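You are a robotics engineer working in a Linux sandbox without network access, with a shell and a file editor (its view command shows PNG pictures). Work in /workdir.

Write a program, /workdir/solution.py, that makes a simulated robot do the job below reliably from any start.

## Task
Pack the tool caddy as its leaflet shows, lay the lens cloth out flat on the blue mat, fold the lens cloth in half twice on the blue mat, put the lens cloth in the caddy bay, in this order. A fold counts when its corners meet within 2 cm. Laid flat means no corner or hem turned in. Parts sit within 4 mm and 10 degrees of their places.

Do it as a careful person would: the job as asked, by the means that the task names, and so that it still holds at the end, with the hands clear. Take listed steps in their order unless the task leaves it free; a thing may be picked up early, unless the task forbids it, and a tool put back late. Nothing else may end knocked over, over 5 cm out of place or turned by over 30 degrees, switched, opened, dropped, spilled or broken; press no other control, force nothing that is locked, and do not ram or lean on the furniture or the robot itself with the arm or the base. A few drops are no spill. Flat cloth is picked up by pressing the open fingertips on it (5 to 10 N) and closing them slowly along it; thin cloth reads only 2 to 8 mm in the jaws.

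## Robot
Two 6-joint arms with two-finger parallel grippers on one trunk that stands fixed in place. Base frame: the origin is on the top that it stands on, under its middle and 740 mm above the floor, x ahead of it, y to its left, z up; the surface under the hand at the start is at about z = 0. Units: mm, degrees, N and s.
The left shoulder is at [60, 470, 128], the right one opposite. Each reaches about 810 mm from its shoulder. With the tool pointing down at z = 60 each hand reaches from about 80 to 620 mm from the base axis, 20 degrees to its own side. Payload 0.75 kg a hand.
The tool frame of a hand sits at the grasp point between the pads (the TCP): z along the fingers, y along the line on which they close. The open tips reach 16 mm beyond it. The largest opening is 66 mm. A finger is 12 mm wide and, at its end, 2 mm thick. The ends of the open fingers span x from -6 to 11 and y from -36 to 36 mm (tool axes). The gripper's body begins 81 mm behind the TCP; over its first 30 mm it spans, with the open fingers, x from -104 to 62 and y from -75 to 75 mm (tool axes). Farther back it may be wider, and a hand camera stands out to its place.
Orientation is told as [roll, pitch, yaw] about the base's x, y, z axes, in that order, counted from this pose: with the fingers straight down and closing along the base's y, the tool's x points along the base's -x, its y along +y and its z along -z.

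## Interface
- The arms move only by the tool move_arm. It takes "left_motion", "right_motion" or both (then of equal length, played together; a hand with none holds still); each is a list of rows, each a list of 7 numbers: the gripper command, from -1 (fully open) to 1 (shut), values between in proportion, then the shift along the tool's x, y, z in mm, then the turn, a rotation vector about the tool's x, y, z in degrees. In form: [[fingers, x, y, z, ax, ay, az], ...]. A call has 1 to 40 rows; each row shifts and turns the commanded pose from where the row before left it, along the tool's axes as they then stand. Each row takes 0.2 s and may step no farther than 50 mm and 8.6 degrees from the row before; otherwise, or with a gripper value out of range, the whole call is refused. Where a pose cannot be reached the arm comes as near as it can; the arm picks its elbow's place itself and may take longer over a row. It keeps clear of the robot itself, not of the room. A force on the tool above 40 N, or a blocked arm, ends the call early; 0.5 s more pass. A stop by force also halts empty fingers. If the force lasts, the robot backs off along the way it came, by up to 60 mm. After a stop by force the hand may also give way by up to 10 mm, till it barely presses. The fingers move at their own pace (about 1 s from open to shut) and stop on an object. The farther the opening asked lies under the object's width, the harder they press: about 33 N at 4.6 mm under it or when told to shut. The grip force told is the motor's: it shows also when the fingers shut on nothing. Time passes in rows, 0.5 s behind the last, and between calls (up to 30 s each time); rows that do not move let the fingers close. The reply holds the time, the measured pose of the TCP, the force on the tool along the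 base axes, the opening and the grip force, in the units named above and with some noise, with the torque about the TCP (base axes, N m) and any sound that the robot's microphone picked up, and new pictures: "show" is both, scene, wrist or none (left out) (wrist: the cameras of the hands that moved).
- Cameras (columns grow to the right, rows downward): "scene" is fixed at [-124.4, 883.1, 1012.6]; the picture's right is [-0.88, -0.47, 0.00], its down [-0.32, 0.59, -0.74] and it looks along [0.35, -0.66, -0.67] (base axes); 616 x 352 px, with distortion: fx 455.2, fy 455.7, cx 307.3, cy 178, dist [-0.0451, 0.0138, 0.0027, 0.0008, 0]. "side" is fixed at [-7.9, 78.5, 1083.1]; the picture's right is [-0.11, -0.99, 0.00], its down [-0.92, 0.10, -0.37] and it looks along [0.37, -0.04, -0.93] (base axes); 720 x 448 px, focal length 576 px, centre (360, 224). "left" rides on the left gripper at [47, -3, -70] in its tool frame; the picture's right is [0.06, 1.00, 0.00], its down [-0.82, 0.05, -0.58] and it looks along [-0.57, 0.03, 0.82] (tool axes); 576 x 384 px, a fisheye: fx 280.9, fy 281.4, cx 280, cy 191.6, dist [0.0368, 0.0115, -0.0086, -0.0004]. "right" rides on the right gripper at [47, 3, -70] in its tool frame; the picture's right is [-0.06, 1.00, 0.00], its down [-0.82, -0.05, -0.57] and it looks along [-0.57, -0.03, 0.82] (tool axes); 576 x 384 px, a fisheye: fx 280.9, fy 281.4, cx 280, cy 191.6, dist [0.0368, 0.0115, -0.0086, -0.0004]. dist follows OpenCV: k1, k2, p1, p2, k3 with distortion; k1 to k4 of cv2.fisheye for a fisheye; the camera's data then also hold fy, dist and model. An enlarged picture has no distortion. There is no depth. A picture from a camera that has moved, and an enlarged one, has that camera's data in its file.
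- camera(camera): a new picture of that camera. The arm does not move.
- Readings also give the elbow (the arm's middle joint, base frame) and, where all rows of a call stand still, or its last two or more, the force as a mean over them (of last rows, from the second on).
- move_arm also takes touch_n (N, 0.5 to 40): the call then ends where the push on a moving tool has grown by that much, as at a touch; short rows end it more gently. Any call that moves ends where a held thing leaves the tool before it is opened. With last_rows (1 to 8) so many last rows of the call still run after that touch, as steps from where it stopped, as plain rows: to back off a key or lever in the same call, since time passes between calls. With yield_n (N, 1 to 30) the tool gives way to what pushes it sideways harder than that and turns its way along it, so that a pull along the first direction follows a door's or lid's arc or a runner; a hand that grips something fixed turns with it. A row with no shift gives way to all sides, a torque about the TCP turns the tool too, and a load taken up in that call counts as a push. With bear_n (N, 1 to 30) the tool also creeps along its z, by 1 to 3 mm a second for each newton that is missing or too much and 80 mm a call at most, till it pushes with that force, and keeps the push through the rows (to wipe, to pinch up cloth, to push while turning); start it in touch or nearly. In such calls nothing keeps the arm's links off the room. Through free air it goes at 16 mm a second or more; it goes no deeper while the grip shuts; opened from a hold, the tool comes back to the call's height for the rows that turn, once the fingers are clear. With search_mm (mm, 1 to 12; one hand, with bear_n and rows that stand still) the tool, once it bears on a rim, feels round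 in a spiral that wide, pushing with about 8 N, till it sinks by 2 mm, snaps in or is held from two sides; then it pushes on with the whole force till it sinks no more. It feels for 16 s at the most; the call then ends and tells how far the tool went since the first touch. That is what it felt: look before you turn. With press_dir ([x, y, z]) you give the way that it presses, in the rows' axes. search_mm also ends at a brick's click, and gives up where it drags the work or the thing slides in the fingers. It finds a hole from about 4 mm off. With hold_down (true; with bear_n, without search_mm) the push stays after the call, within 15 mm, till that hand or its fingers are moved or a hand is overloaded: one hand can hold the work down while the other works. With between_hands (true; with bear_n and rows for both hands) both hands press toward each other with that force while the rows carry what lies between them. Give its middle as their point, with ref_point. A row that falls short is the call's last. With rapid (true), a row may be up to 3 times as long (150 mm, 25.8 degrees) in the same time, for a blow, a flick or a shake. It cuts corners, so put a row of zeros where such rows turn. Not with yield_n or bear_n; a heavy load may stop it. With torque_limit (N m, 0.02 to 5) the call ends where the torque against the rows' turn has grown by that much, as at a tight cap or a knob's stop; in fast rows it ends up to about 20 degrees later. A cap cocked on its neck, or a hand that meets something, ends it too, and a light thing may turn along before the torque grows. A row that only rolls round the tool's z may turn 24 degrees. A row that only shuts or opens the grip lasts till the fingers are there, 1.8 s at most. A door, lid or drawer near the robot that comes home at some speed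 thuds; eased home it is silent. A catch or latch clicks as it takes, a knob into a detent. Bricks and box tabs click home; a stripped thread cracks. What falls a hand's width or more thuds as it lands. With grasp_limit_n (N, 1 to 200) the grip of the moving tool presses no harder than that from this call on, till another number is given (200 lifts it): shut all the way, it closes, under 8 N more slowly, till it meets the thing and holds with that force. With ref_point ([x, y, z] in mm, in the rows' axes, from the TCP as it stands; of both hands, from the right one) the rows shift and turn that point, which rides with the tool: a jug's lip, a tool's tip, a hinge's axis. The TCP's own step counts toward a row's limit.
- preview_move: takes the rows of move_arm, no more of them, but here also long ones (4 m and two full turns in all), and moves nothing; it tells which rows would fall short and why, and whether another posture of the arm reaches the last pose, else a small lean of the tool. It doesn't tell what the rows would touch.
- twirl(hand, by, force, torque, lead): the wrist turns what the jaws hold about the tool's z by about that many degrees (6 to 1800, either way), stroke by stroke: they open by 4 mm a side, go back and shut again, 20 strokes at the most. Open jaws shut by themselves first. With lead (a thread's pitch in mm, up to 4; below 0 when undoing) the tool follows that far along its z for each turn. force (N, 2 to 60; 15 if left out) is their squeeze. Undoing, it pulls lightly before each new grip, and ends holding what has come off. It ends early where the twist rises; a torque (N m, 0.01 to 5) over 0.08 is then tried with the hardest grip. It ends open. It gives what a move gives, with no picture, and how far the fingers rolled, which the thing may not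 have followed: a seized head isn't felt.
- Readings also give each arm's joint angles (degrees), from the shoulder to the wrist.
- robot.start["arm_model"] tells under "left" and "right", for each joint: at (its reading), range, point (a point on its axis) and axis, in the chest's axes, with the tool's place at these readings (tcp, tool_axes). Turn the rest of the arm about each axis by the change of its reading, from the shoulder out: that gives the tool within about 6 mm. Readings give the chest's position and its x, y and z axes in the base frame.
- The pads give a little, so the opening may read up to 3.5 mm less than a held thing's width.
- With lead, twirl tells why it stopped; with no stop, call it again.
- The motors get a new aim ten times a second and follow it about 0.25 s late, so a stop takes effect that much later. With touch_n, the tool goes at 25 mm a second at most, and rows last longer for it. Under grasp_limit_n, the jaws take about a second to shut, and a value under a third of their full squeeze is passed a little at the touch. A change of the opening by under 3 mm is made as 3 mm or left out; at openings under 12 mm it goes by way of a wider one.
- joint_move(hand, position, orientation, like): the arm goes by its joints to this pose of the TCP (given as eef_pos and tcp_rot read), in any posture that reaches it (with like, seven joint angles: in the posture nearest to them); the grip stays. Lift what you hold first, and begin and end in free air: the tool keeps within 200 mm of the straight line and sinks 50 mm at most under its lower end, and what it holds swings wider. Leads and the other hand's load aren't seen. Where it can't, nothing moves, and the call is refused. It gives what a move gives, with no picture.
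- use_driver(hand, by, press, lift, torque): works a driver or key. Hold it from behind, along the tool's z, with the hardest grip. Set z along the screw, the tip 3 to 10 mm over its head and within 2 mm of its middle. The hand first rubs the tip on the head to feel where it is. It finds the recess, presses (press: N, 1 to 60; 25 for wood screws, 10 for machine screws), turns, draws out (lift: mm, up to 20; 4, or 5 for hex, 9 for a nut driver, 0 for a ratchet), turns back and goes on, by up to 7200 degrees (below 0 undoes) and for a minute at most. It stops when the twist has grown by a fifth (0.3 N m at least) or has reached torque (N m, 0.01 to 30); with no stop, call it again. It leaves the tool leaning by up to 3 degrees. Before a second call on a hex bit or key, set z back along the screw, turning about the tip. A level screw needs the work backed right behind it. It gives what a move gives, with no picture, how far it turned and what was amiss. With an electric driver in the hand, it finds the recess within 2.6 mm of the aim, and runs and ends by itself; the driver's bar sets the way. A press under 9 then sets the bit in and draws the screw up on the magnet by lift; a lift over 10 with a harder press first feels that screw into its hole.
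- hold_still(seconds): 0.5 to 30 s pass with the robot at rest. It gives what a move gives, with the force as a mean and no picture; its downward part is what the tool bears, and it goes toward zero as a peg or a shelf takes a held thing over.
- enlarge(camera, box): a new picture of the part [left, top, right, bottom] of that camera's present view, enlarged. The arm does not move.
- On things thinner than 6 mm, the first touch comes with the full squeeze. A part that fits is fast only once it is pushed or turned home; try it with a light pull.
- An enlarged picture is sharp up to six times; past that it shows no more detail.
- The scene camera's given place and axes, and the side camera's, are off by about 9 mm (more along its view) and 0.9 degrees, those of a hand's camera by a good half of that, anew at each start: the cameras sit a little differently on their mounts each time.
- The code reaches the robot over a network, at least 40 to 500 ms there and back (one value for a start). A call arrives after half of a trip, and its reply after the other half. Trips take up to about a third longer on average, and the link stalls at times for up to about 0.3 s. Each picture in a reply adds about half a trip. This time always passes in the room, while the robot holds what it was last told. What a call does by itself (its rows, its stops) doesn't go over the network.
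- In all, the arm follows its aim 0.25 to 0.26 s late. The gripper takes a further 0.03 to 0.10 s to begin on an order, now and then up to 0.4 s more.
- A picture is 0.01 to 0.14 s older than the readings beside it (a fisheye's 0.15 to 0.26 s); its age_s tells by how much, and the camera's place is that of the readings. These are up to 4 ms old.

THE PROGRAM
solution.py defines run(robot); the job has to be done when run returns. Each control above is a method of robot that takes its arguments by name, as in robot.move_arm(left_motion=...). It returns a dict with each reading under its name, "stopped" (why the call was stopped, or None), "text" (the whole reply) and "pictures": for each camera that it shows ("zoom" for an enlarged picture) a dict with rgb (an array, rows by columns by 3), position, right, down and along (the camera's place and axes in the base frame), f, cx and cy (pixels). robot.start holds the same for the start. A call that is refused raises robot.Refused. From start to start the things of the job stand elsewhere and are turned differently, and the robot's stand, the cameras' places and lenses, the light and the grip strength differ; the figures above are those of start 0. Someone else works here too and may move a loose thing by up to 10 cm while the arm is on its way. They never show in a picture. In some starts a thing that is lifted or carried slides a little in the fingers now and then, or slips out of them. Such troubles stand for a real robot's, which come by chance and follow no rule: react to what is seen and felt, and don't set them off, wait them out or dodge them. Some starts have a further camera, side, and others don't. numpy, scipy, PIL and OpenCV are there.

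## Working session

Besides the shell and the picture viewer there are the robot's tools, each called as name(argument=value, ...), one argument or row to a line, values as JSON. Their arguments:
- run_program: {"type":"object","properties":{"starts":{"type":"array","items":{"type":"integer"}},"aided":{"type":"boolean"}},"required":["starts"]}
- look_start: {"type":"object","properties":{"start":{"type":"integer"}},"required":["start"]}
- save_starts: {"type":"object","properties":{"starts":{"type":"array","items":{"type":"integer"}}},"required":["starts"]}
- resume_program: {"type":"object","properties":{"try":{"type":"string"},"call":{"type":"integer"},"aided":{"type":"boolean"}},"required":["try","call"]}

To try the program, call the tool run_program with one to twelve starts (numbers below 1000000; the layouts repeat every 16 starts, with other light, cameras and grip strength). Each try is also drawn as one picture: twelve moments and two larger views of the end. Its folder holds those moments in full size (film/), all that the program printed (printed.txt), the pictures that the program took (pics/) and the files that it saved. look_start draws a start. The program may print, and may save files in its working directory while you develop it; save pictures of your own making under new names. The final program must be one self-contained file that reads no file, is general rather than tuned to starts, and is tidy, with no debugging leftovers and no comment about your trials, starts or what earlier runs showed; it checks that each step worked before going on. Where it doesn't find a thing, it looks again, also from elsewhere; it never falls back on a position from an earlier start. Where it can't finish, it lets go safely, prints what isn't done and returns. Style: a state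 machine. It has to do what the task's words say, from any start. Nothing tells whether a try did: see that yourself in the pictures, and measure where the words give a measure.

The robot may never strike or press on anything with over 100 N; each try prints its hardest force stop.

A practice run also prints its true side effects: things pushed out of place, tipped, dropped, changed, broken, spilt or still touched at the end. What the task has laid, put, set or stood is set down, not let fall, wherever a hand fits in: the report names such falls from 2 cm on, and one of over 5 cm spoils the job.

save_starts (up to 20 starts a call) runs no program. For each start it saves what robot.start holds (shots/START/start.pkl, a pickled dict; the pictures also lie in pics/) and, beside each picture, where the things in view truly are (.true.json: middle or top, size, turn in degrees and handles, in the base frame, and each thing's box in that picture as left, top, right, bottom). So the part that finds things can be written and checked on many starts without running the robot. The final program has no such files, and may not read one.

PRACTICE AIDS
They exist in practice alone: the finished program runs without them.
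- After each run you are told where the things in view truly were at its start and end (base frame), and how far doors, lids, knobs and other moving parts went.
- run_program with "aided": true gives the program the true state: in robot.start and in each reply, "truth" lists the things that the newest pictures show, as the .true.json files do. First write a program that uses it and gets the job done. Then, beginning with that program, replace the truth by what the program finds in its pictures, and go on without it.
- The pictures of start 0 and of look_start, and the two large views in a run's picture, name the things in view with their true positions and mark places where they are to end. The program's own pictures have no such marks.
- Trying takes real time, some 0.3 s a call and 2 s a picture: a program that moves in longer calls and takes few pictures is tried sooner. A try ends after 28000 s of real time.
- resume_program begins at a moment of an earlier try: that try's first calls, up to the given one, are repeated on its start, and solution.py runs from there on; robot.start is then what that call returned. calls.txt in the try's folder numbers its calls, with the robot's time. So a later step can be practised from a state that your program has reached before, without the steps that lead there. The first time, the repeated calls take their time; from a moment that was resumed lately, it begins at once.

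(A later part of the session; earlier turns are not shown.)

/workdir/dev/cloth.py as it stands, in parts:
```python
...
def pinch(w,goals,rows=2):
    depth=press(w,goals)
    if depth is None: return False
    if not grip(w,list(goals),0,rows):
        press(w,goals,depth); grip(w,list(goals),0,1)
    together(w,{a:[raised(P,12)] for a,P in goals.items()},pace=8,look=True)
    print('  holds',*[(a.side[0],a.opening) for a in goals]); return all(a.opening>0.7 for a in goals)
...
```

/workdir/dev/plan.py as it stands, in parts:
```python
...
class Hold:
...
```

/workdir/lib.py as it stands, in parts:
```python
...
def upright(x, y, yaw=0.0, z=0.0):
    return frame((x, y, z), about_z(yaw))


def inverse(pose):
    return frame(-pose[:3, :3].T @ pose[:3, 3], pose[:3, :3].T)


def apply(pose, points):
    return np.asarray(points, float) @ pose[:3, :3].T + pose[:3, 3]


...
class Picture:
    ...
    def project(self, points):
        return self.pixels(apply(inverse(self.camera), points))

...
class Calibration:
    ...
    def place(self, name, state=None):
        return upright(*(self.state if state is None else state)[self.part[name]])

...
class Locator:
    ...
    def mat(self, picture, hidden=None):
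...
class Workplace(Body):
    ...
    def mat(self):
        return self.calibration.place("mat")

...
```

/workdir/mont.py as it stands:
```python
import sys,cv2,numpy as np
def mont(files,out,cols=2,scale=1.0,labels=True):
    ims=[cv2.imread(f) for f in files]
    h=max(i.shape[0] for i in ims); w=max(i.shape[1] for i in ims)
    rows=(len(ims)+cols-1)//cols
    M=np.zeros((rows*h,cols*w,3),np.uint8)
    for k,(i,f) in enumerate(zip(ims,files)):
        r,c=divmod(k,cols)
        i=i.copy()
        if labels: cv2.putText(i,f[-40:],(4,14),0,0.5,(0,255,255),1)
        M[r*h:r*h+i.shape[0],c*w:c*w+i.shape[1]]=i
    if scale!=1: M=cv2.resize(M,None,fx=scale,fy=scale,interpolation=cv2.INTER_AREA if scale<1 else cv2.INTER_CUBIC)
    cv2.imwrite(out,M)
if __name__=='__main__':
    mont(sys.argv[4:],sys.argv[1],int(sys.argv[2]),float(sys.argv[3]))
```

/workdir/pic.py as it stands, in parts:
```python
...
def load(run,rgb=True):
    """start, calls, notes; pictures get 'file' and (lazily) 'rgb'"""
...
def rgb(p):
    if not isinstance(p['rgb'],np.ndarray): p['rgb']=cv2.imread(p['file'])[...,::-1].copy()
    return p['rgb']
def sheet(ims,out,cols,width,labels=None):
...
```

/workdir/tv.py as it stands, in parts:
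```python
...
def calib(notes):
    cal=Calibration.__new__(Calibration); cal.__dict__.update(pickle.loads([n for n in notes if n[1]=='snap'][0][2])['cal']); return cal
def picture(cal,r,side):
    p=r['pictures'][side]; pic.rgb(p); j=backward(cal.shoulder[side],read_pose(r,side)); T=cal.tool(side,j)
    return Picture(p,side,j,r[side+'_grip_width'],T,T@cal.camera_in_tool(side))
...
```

View /workdir/tmp/a.png

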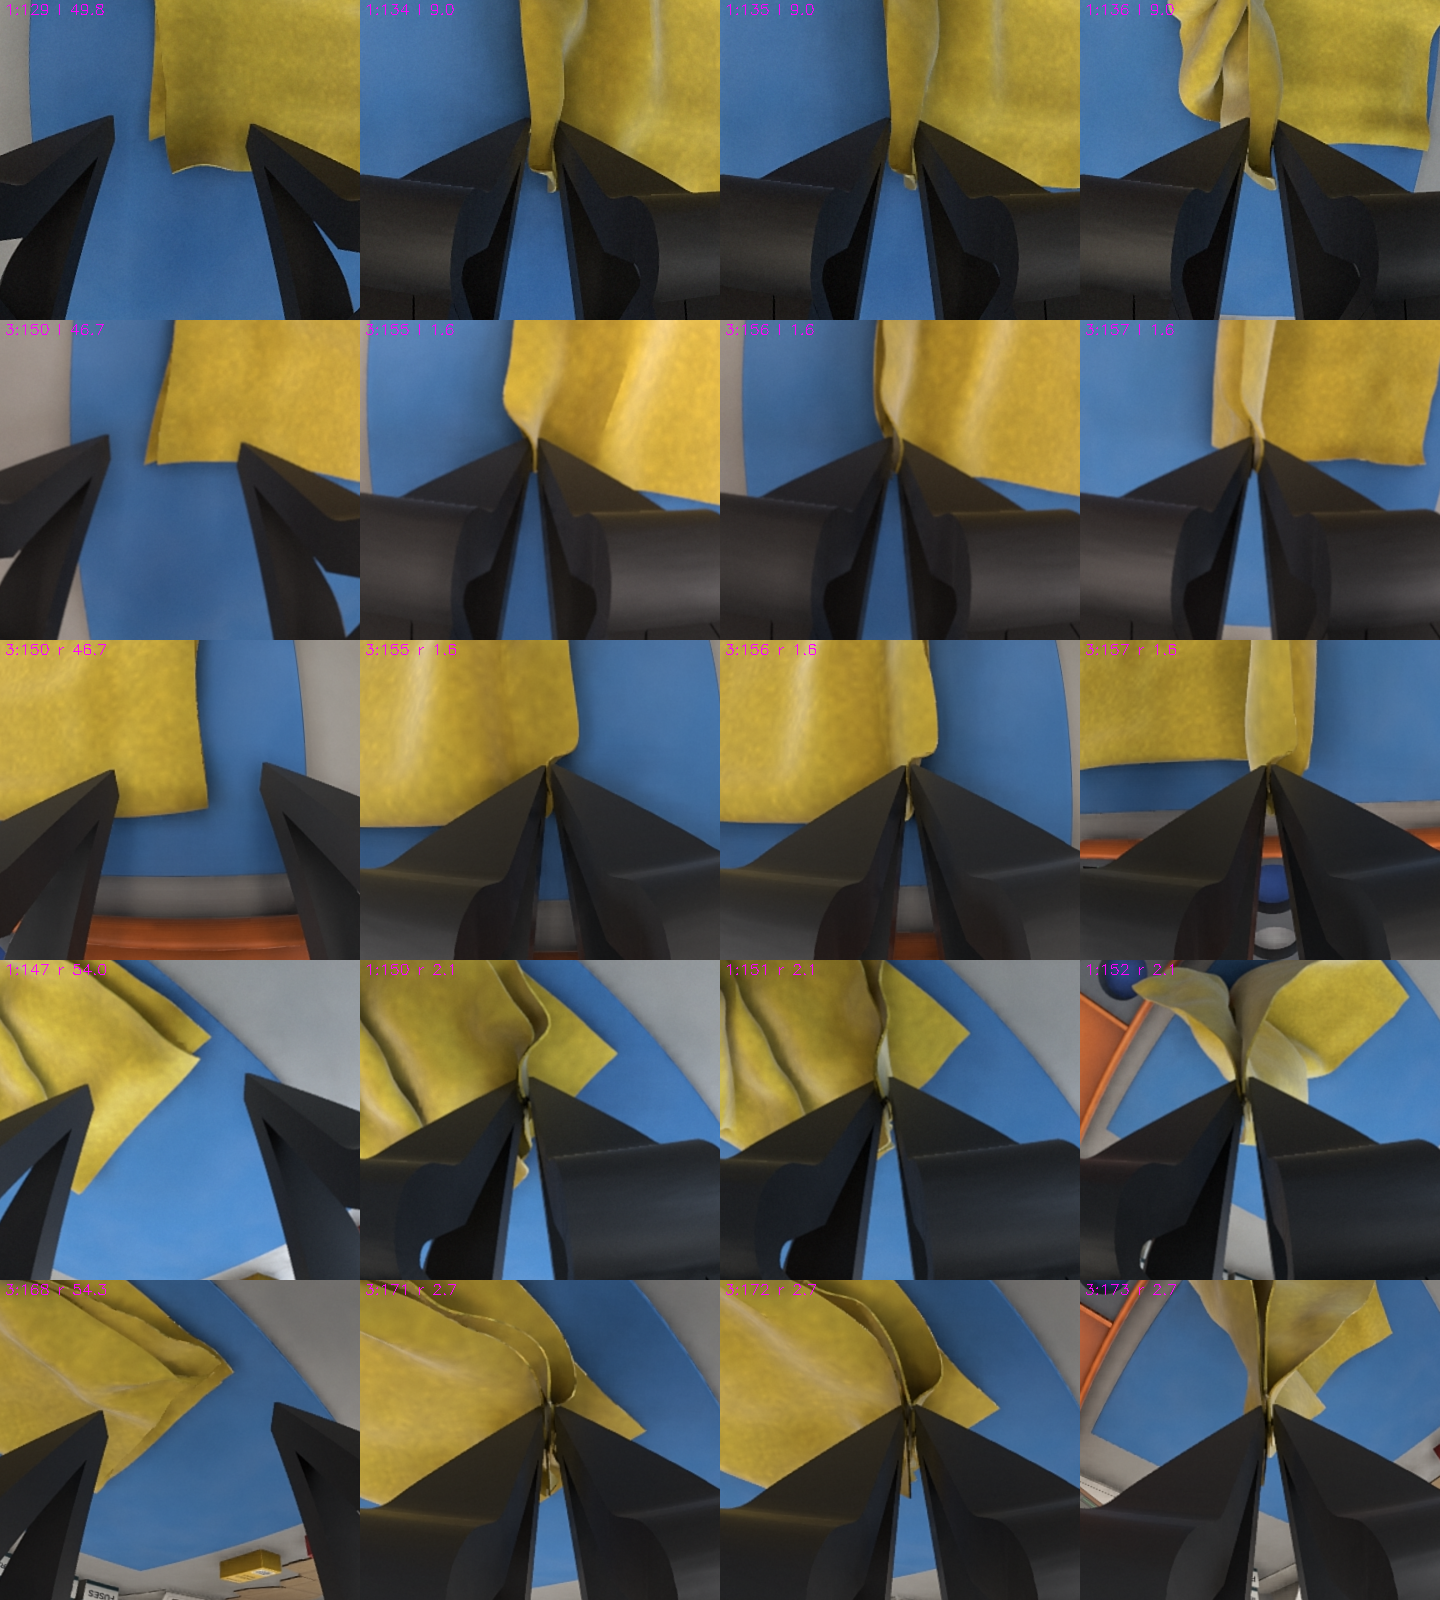

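```bash
cd /workdir
python3 - <<'E'
import pic,tv,cv2,numpy as np
from lib import *
rows={}
for s in (0,2,5,9):
    st,calls,notes=pic.load(f'017_start{s}'); cal=tv.calib(notes); maty=round((cal.place('mat')[1,3]-40)/50)*50+40; toW=cal.place('caddy')@inverse(upright(392,maty-280))
    for n in notes:
        if n[1]=='close':
            r=calls[n[0]-1][2]; P=tv.picture(cal,r,'right'); t=n[2]; c=P.project(apply(toW,t['centre'])); h=110 if 'pump' in t['name'] or 'multi' in t['name'] else 70
            im=cv2.getRectSubPix(r['pictures']['right']['rgb'],(2*h,2*h),tuple(map(float,c)))
            rows.setdefault(s,[]).append((t['name'],im))
ims=[];lab=[]
for s in rows:
    v=sorted(rows[s],key=lambda a:a[0]); v+=[('',np.zeros((9,9,3),np.uint8))]*(10-len(v)); ims+=[a[1] for a in v]; lab+=['']*10
order=[k*10+j+o for o in (0,5) for k in range(4) for j in range(5)]
pic.sheet([ims[i] for i in order[:20]],'tmp/a.png',5,1500); pic.sheet([ims[i] for i in order[20:]],'tmp/b.png',5,1500)
E
```

```text
(no output)
```

View /workdir/tmp/a.png

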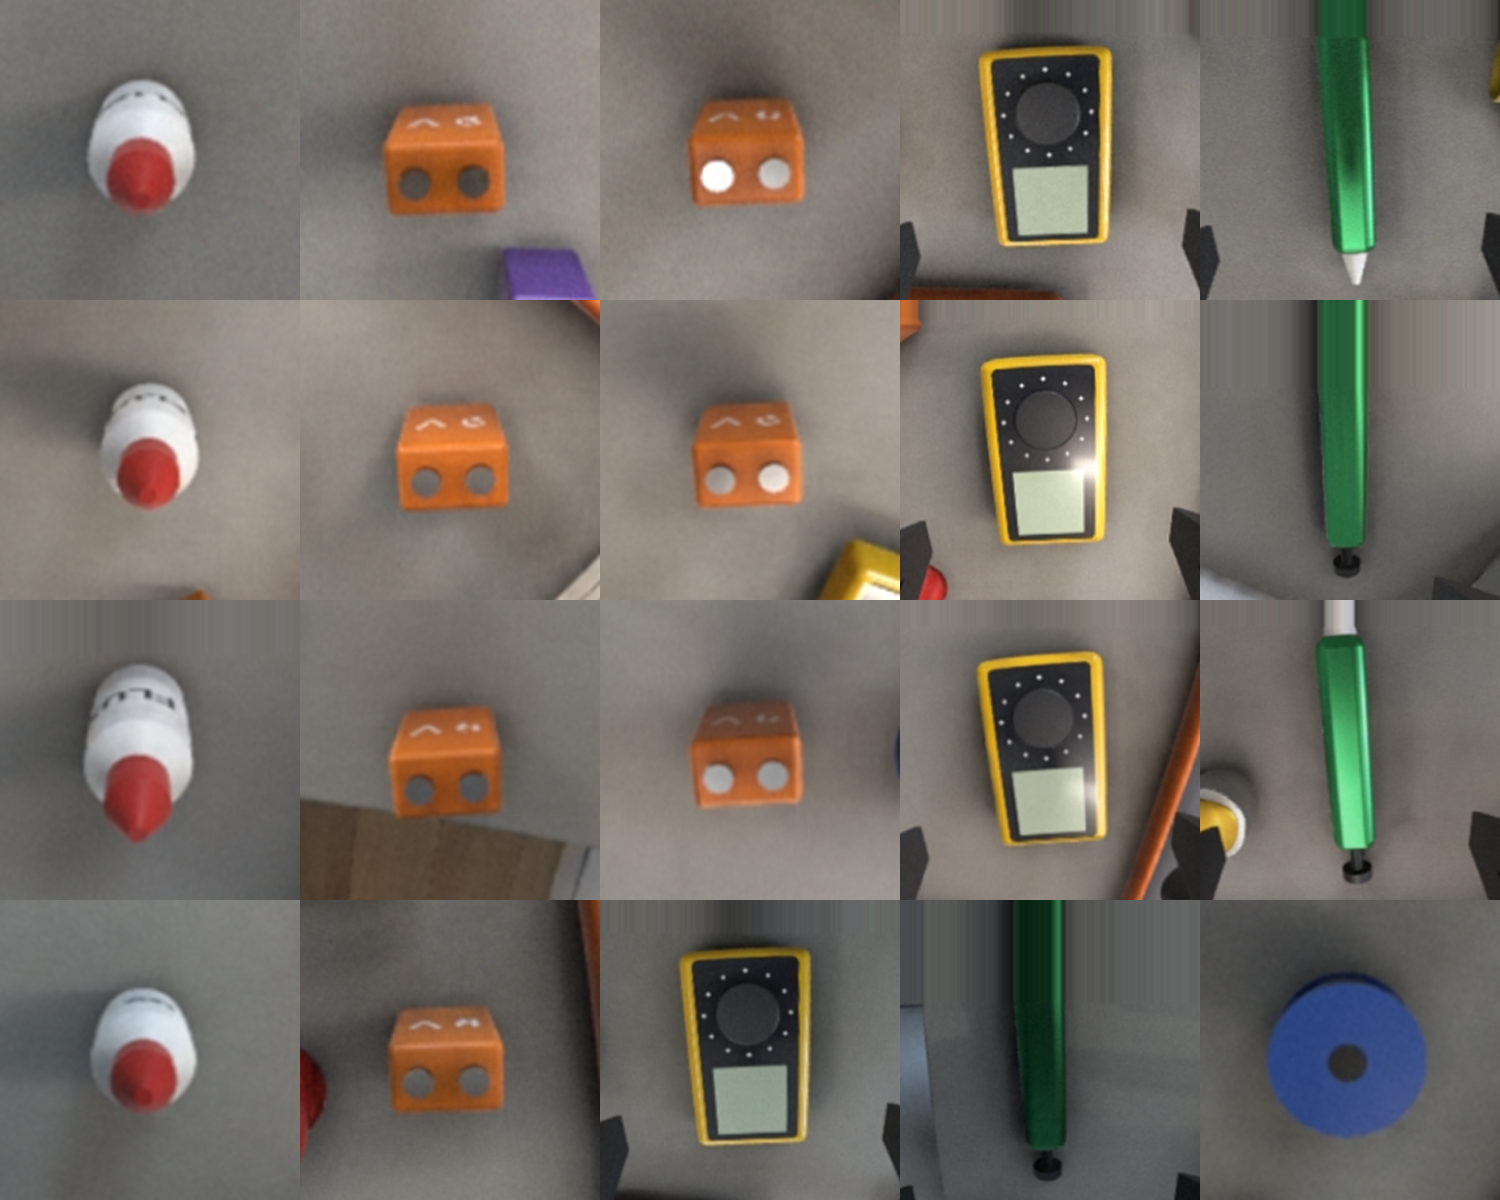

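View /workdir/tmp/b.png

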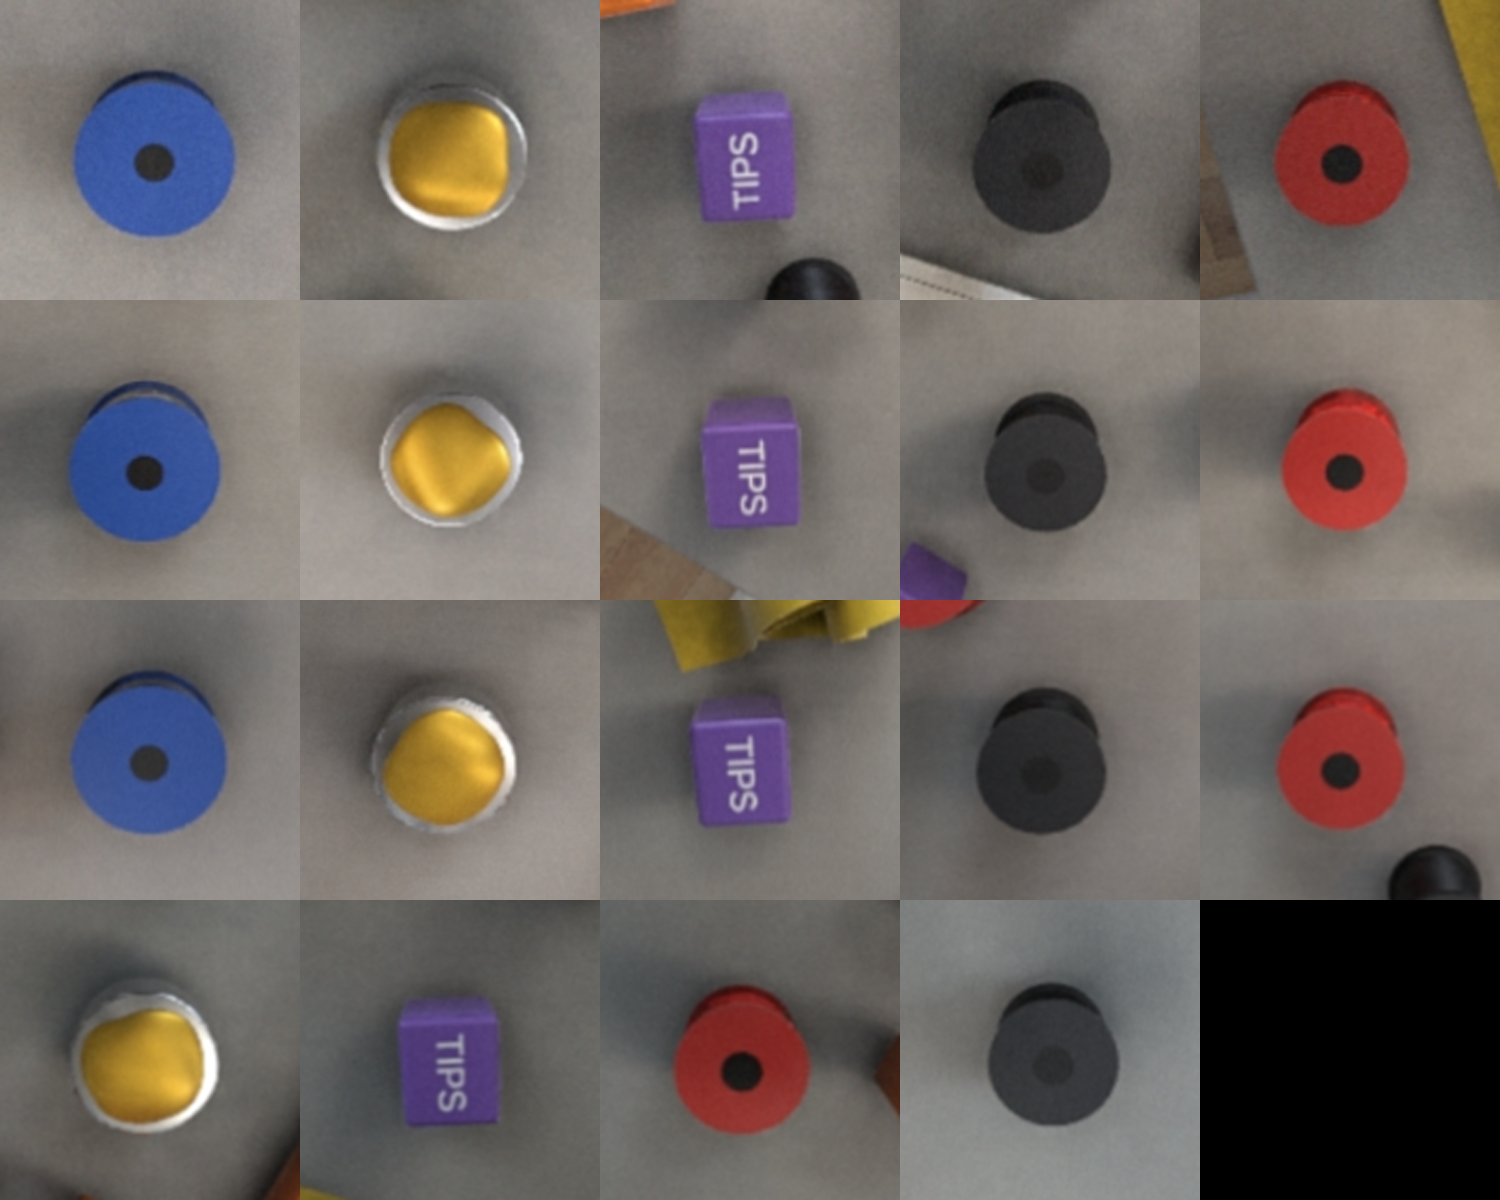

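```bash
cd /workdir && ls runs/002* runs/002*/pics | head -60; python3 - <<'E'
import pic
st,calls,notes=pic.load('017_start2')
ns=[n[0] for n in notes if n[1]=='survey']
pic.sheet([pic.rgb(calls[n-1][2]['pictures']['right']) for n in ns],'tmp/a.png',3,1728,ns)
E
```

```text
runs/002_start0:
calls.txt
film
film.png
pics
printed.txt
solution.py

runs/002_start0/pics:
000_left.json
000_left.png
000_right.json
000_right.png
000_scene.json
000_scene.png
000_side.json
000_side.png
001_zoom.json
001_zoom.png
002_zoom.json
002_zoom.png
003_zoom.json
003_zoom.png
004_zoom.json
004_zoom.png
005_zoom.json
005_zoom.png
006_right.json
006_right.png
007_right.json
007_right.png
009_zoom.json
009_zoom.png
010_right.json
010_right.png
011_zoom.json
011_zoom.png
012_right.json
012_right.png
014_zoom.json
014_zoom.png
015_right.json
015_right.png
016_zoom.json
016_zoom.png
017_zoom.json
017_zoom.png
018_right.json
018_right.png
020_right.json
020_right.png
```

View /workdir/tmp/a.png

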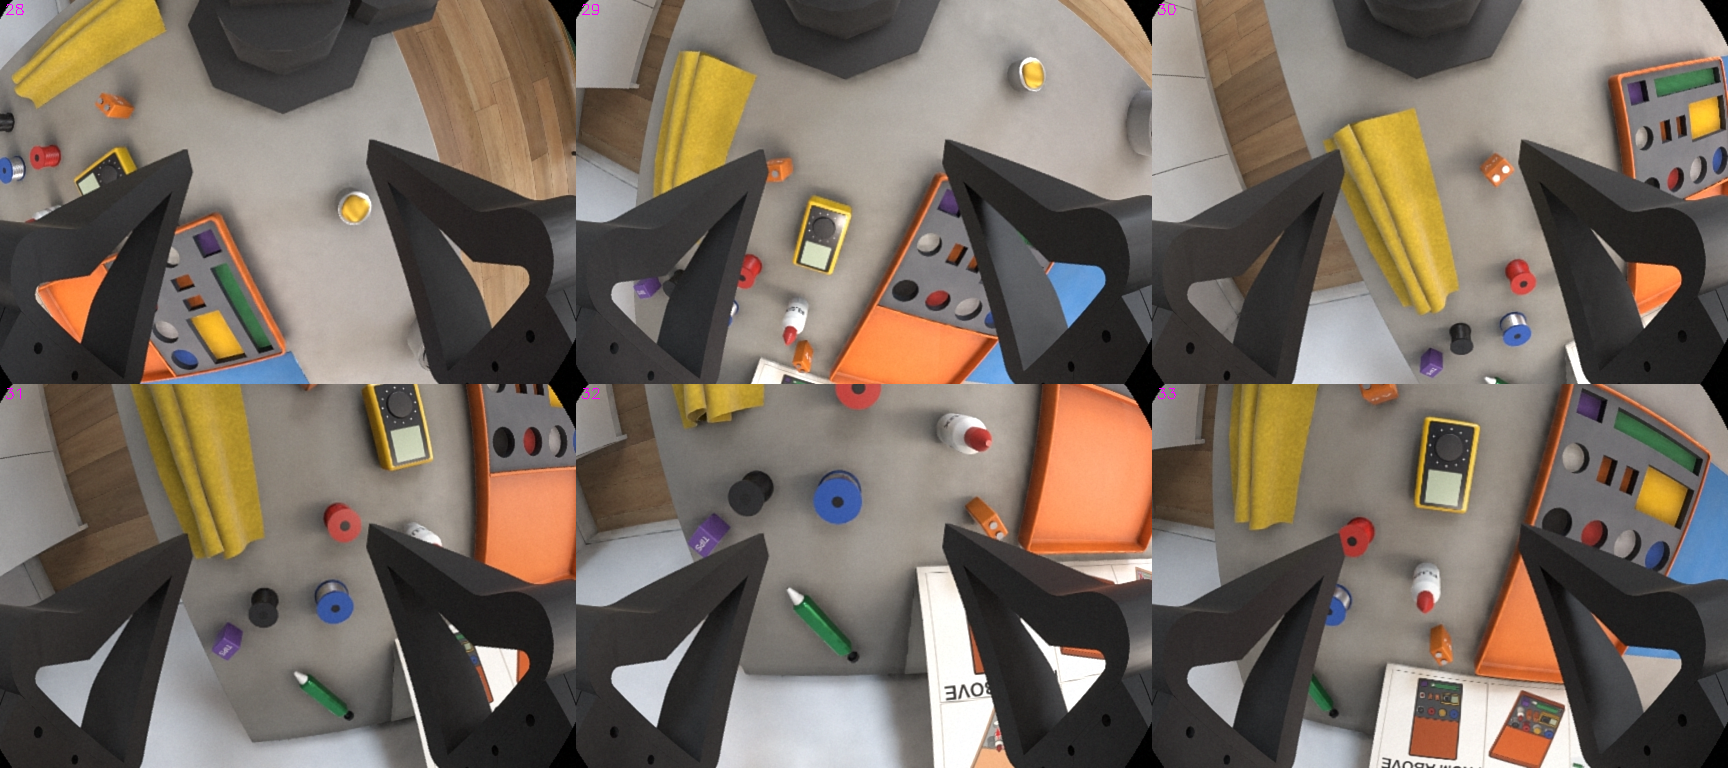

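```bash
cd /workdir && python3 mont.py tmp/a.png 4 0.5 runs/002_start0/pics/*zoom.png; ls tmp | head -50
```

```text
D.pkl
M.pkl
V.pkl
V2.pkl
a.png
b.png
c.png
f0.png
f10.png
hand.py
top21.png
top27.png
v.py
```

View /workdir/tmp/a.png

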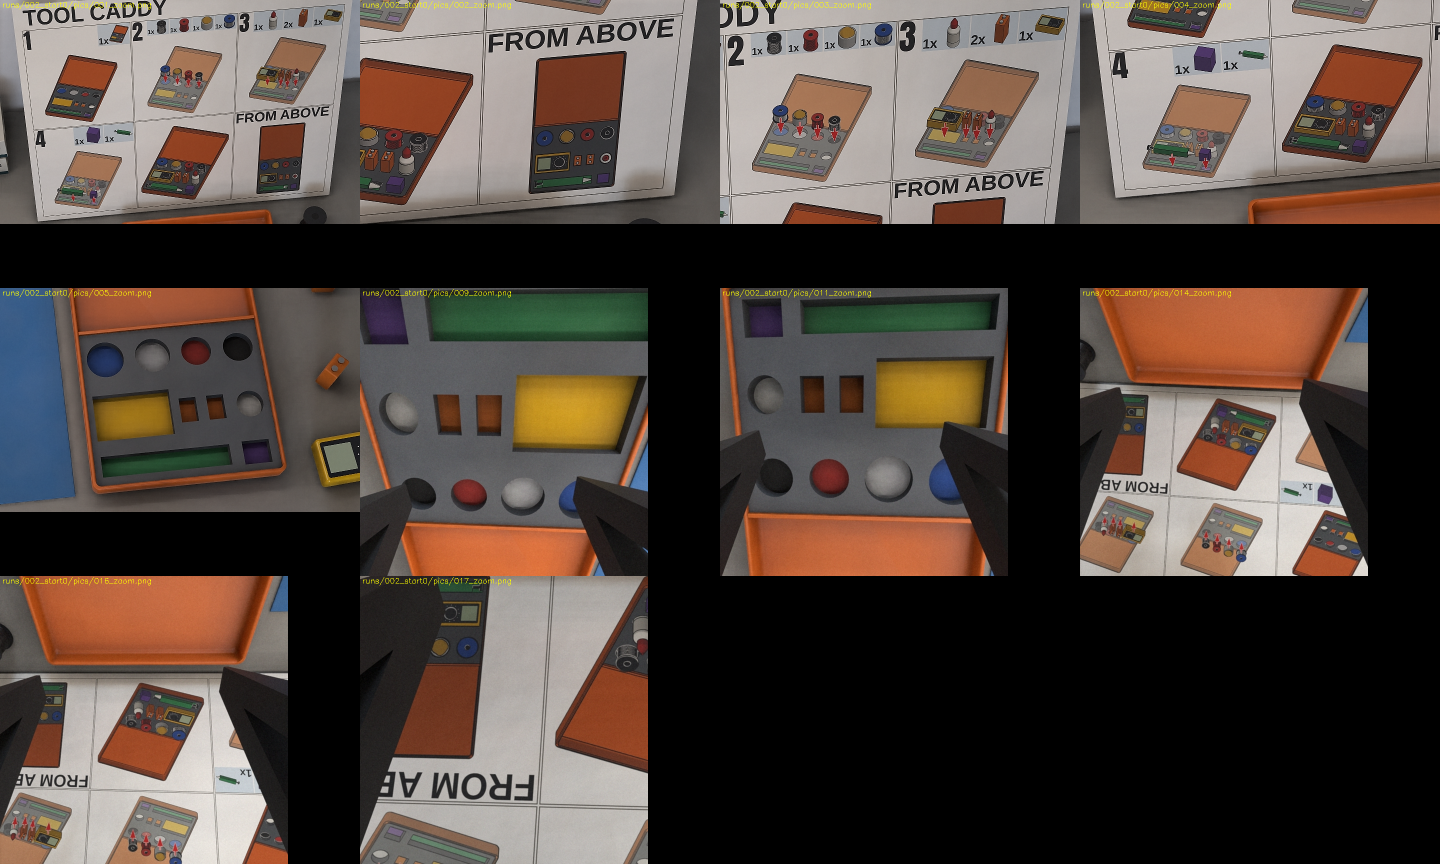

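```bash
cd /workdir && ls && wc -l src/*.py dev/*.py
```

```text
aik.py
ba.py
ba2.py
ba3.py
build.py
calls.py
cover.py
crops.py
dev
dry10.py
err.py
fake.py
fing.py
fingfit.py
fric.py
fric2.py
fric3.py
fric4.py
geo.py
kin.py
lay.py
lib.py
mont.py
pic.py
pics
runs
shots
solution.py
src
start0
t_cal.py
tmp
tv.py
   193 src/a_geometry.py
   200 src/b_vision.py
   381 src/c_robot.py
   225 src/d_fixtures.py
    84 src/e_workplace.py
    50 dev/cal1.py
    21 dev/cl1.py
   102 dev/cl10.py
    15 dev/cl2.py
    23 dev/cl3.py
    26 dev/cl4.py
    63 dev/cl5.py
    77 dev/cl6.py
    81 dev/cl7.py
    84 dev/cl8.py
    20 dev/cl9.py
    58 dev/cloth.py
     1 dev/layouts.py
    42 dev/log.py
    80 dev/plan.py
  1826 total
```

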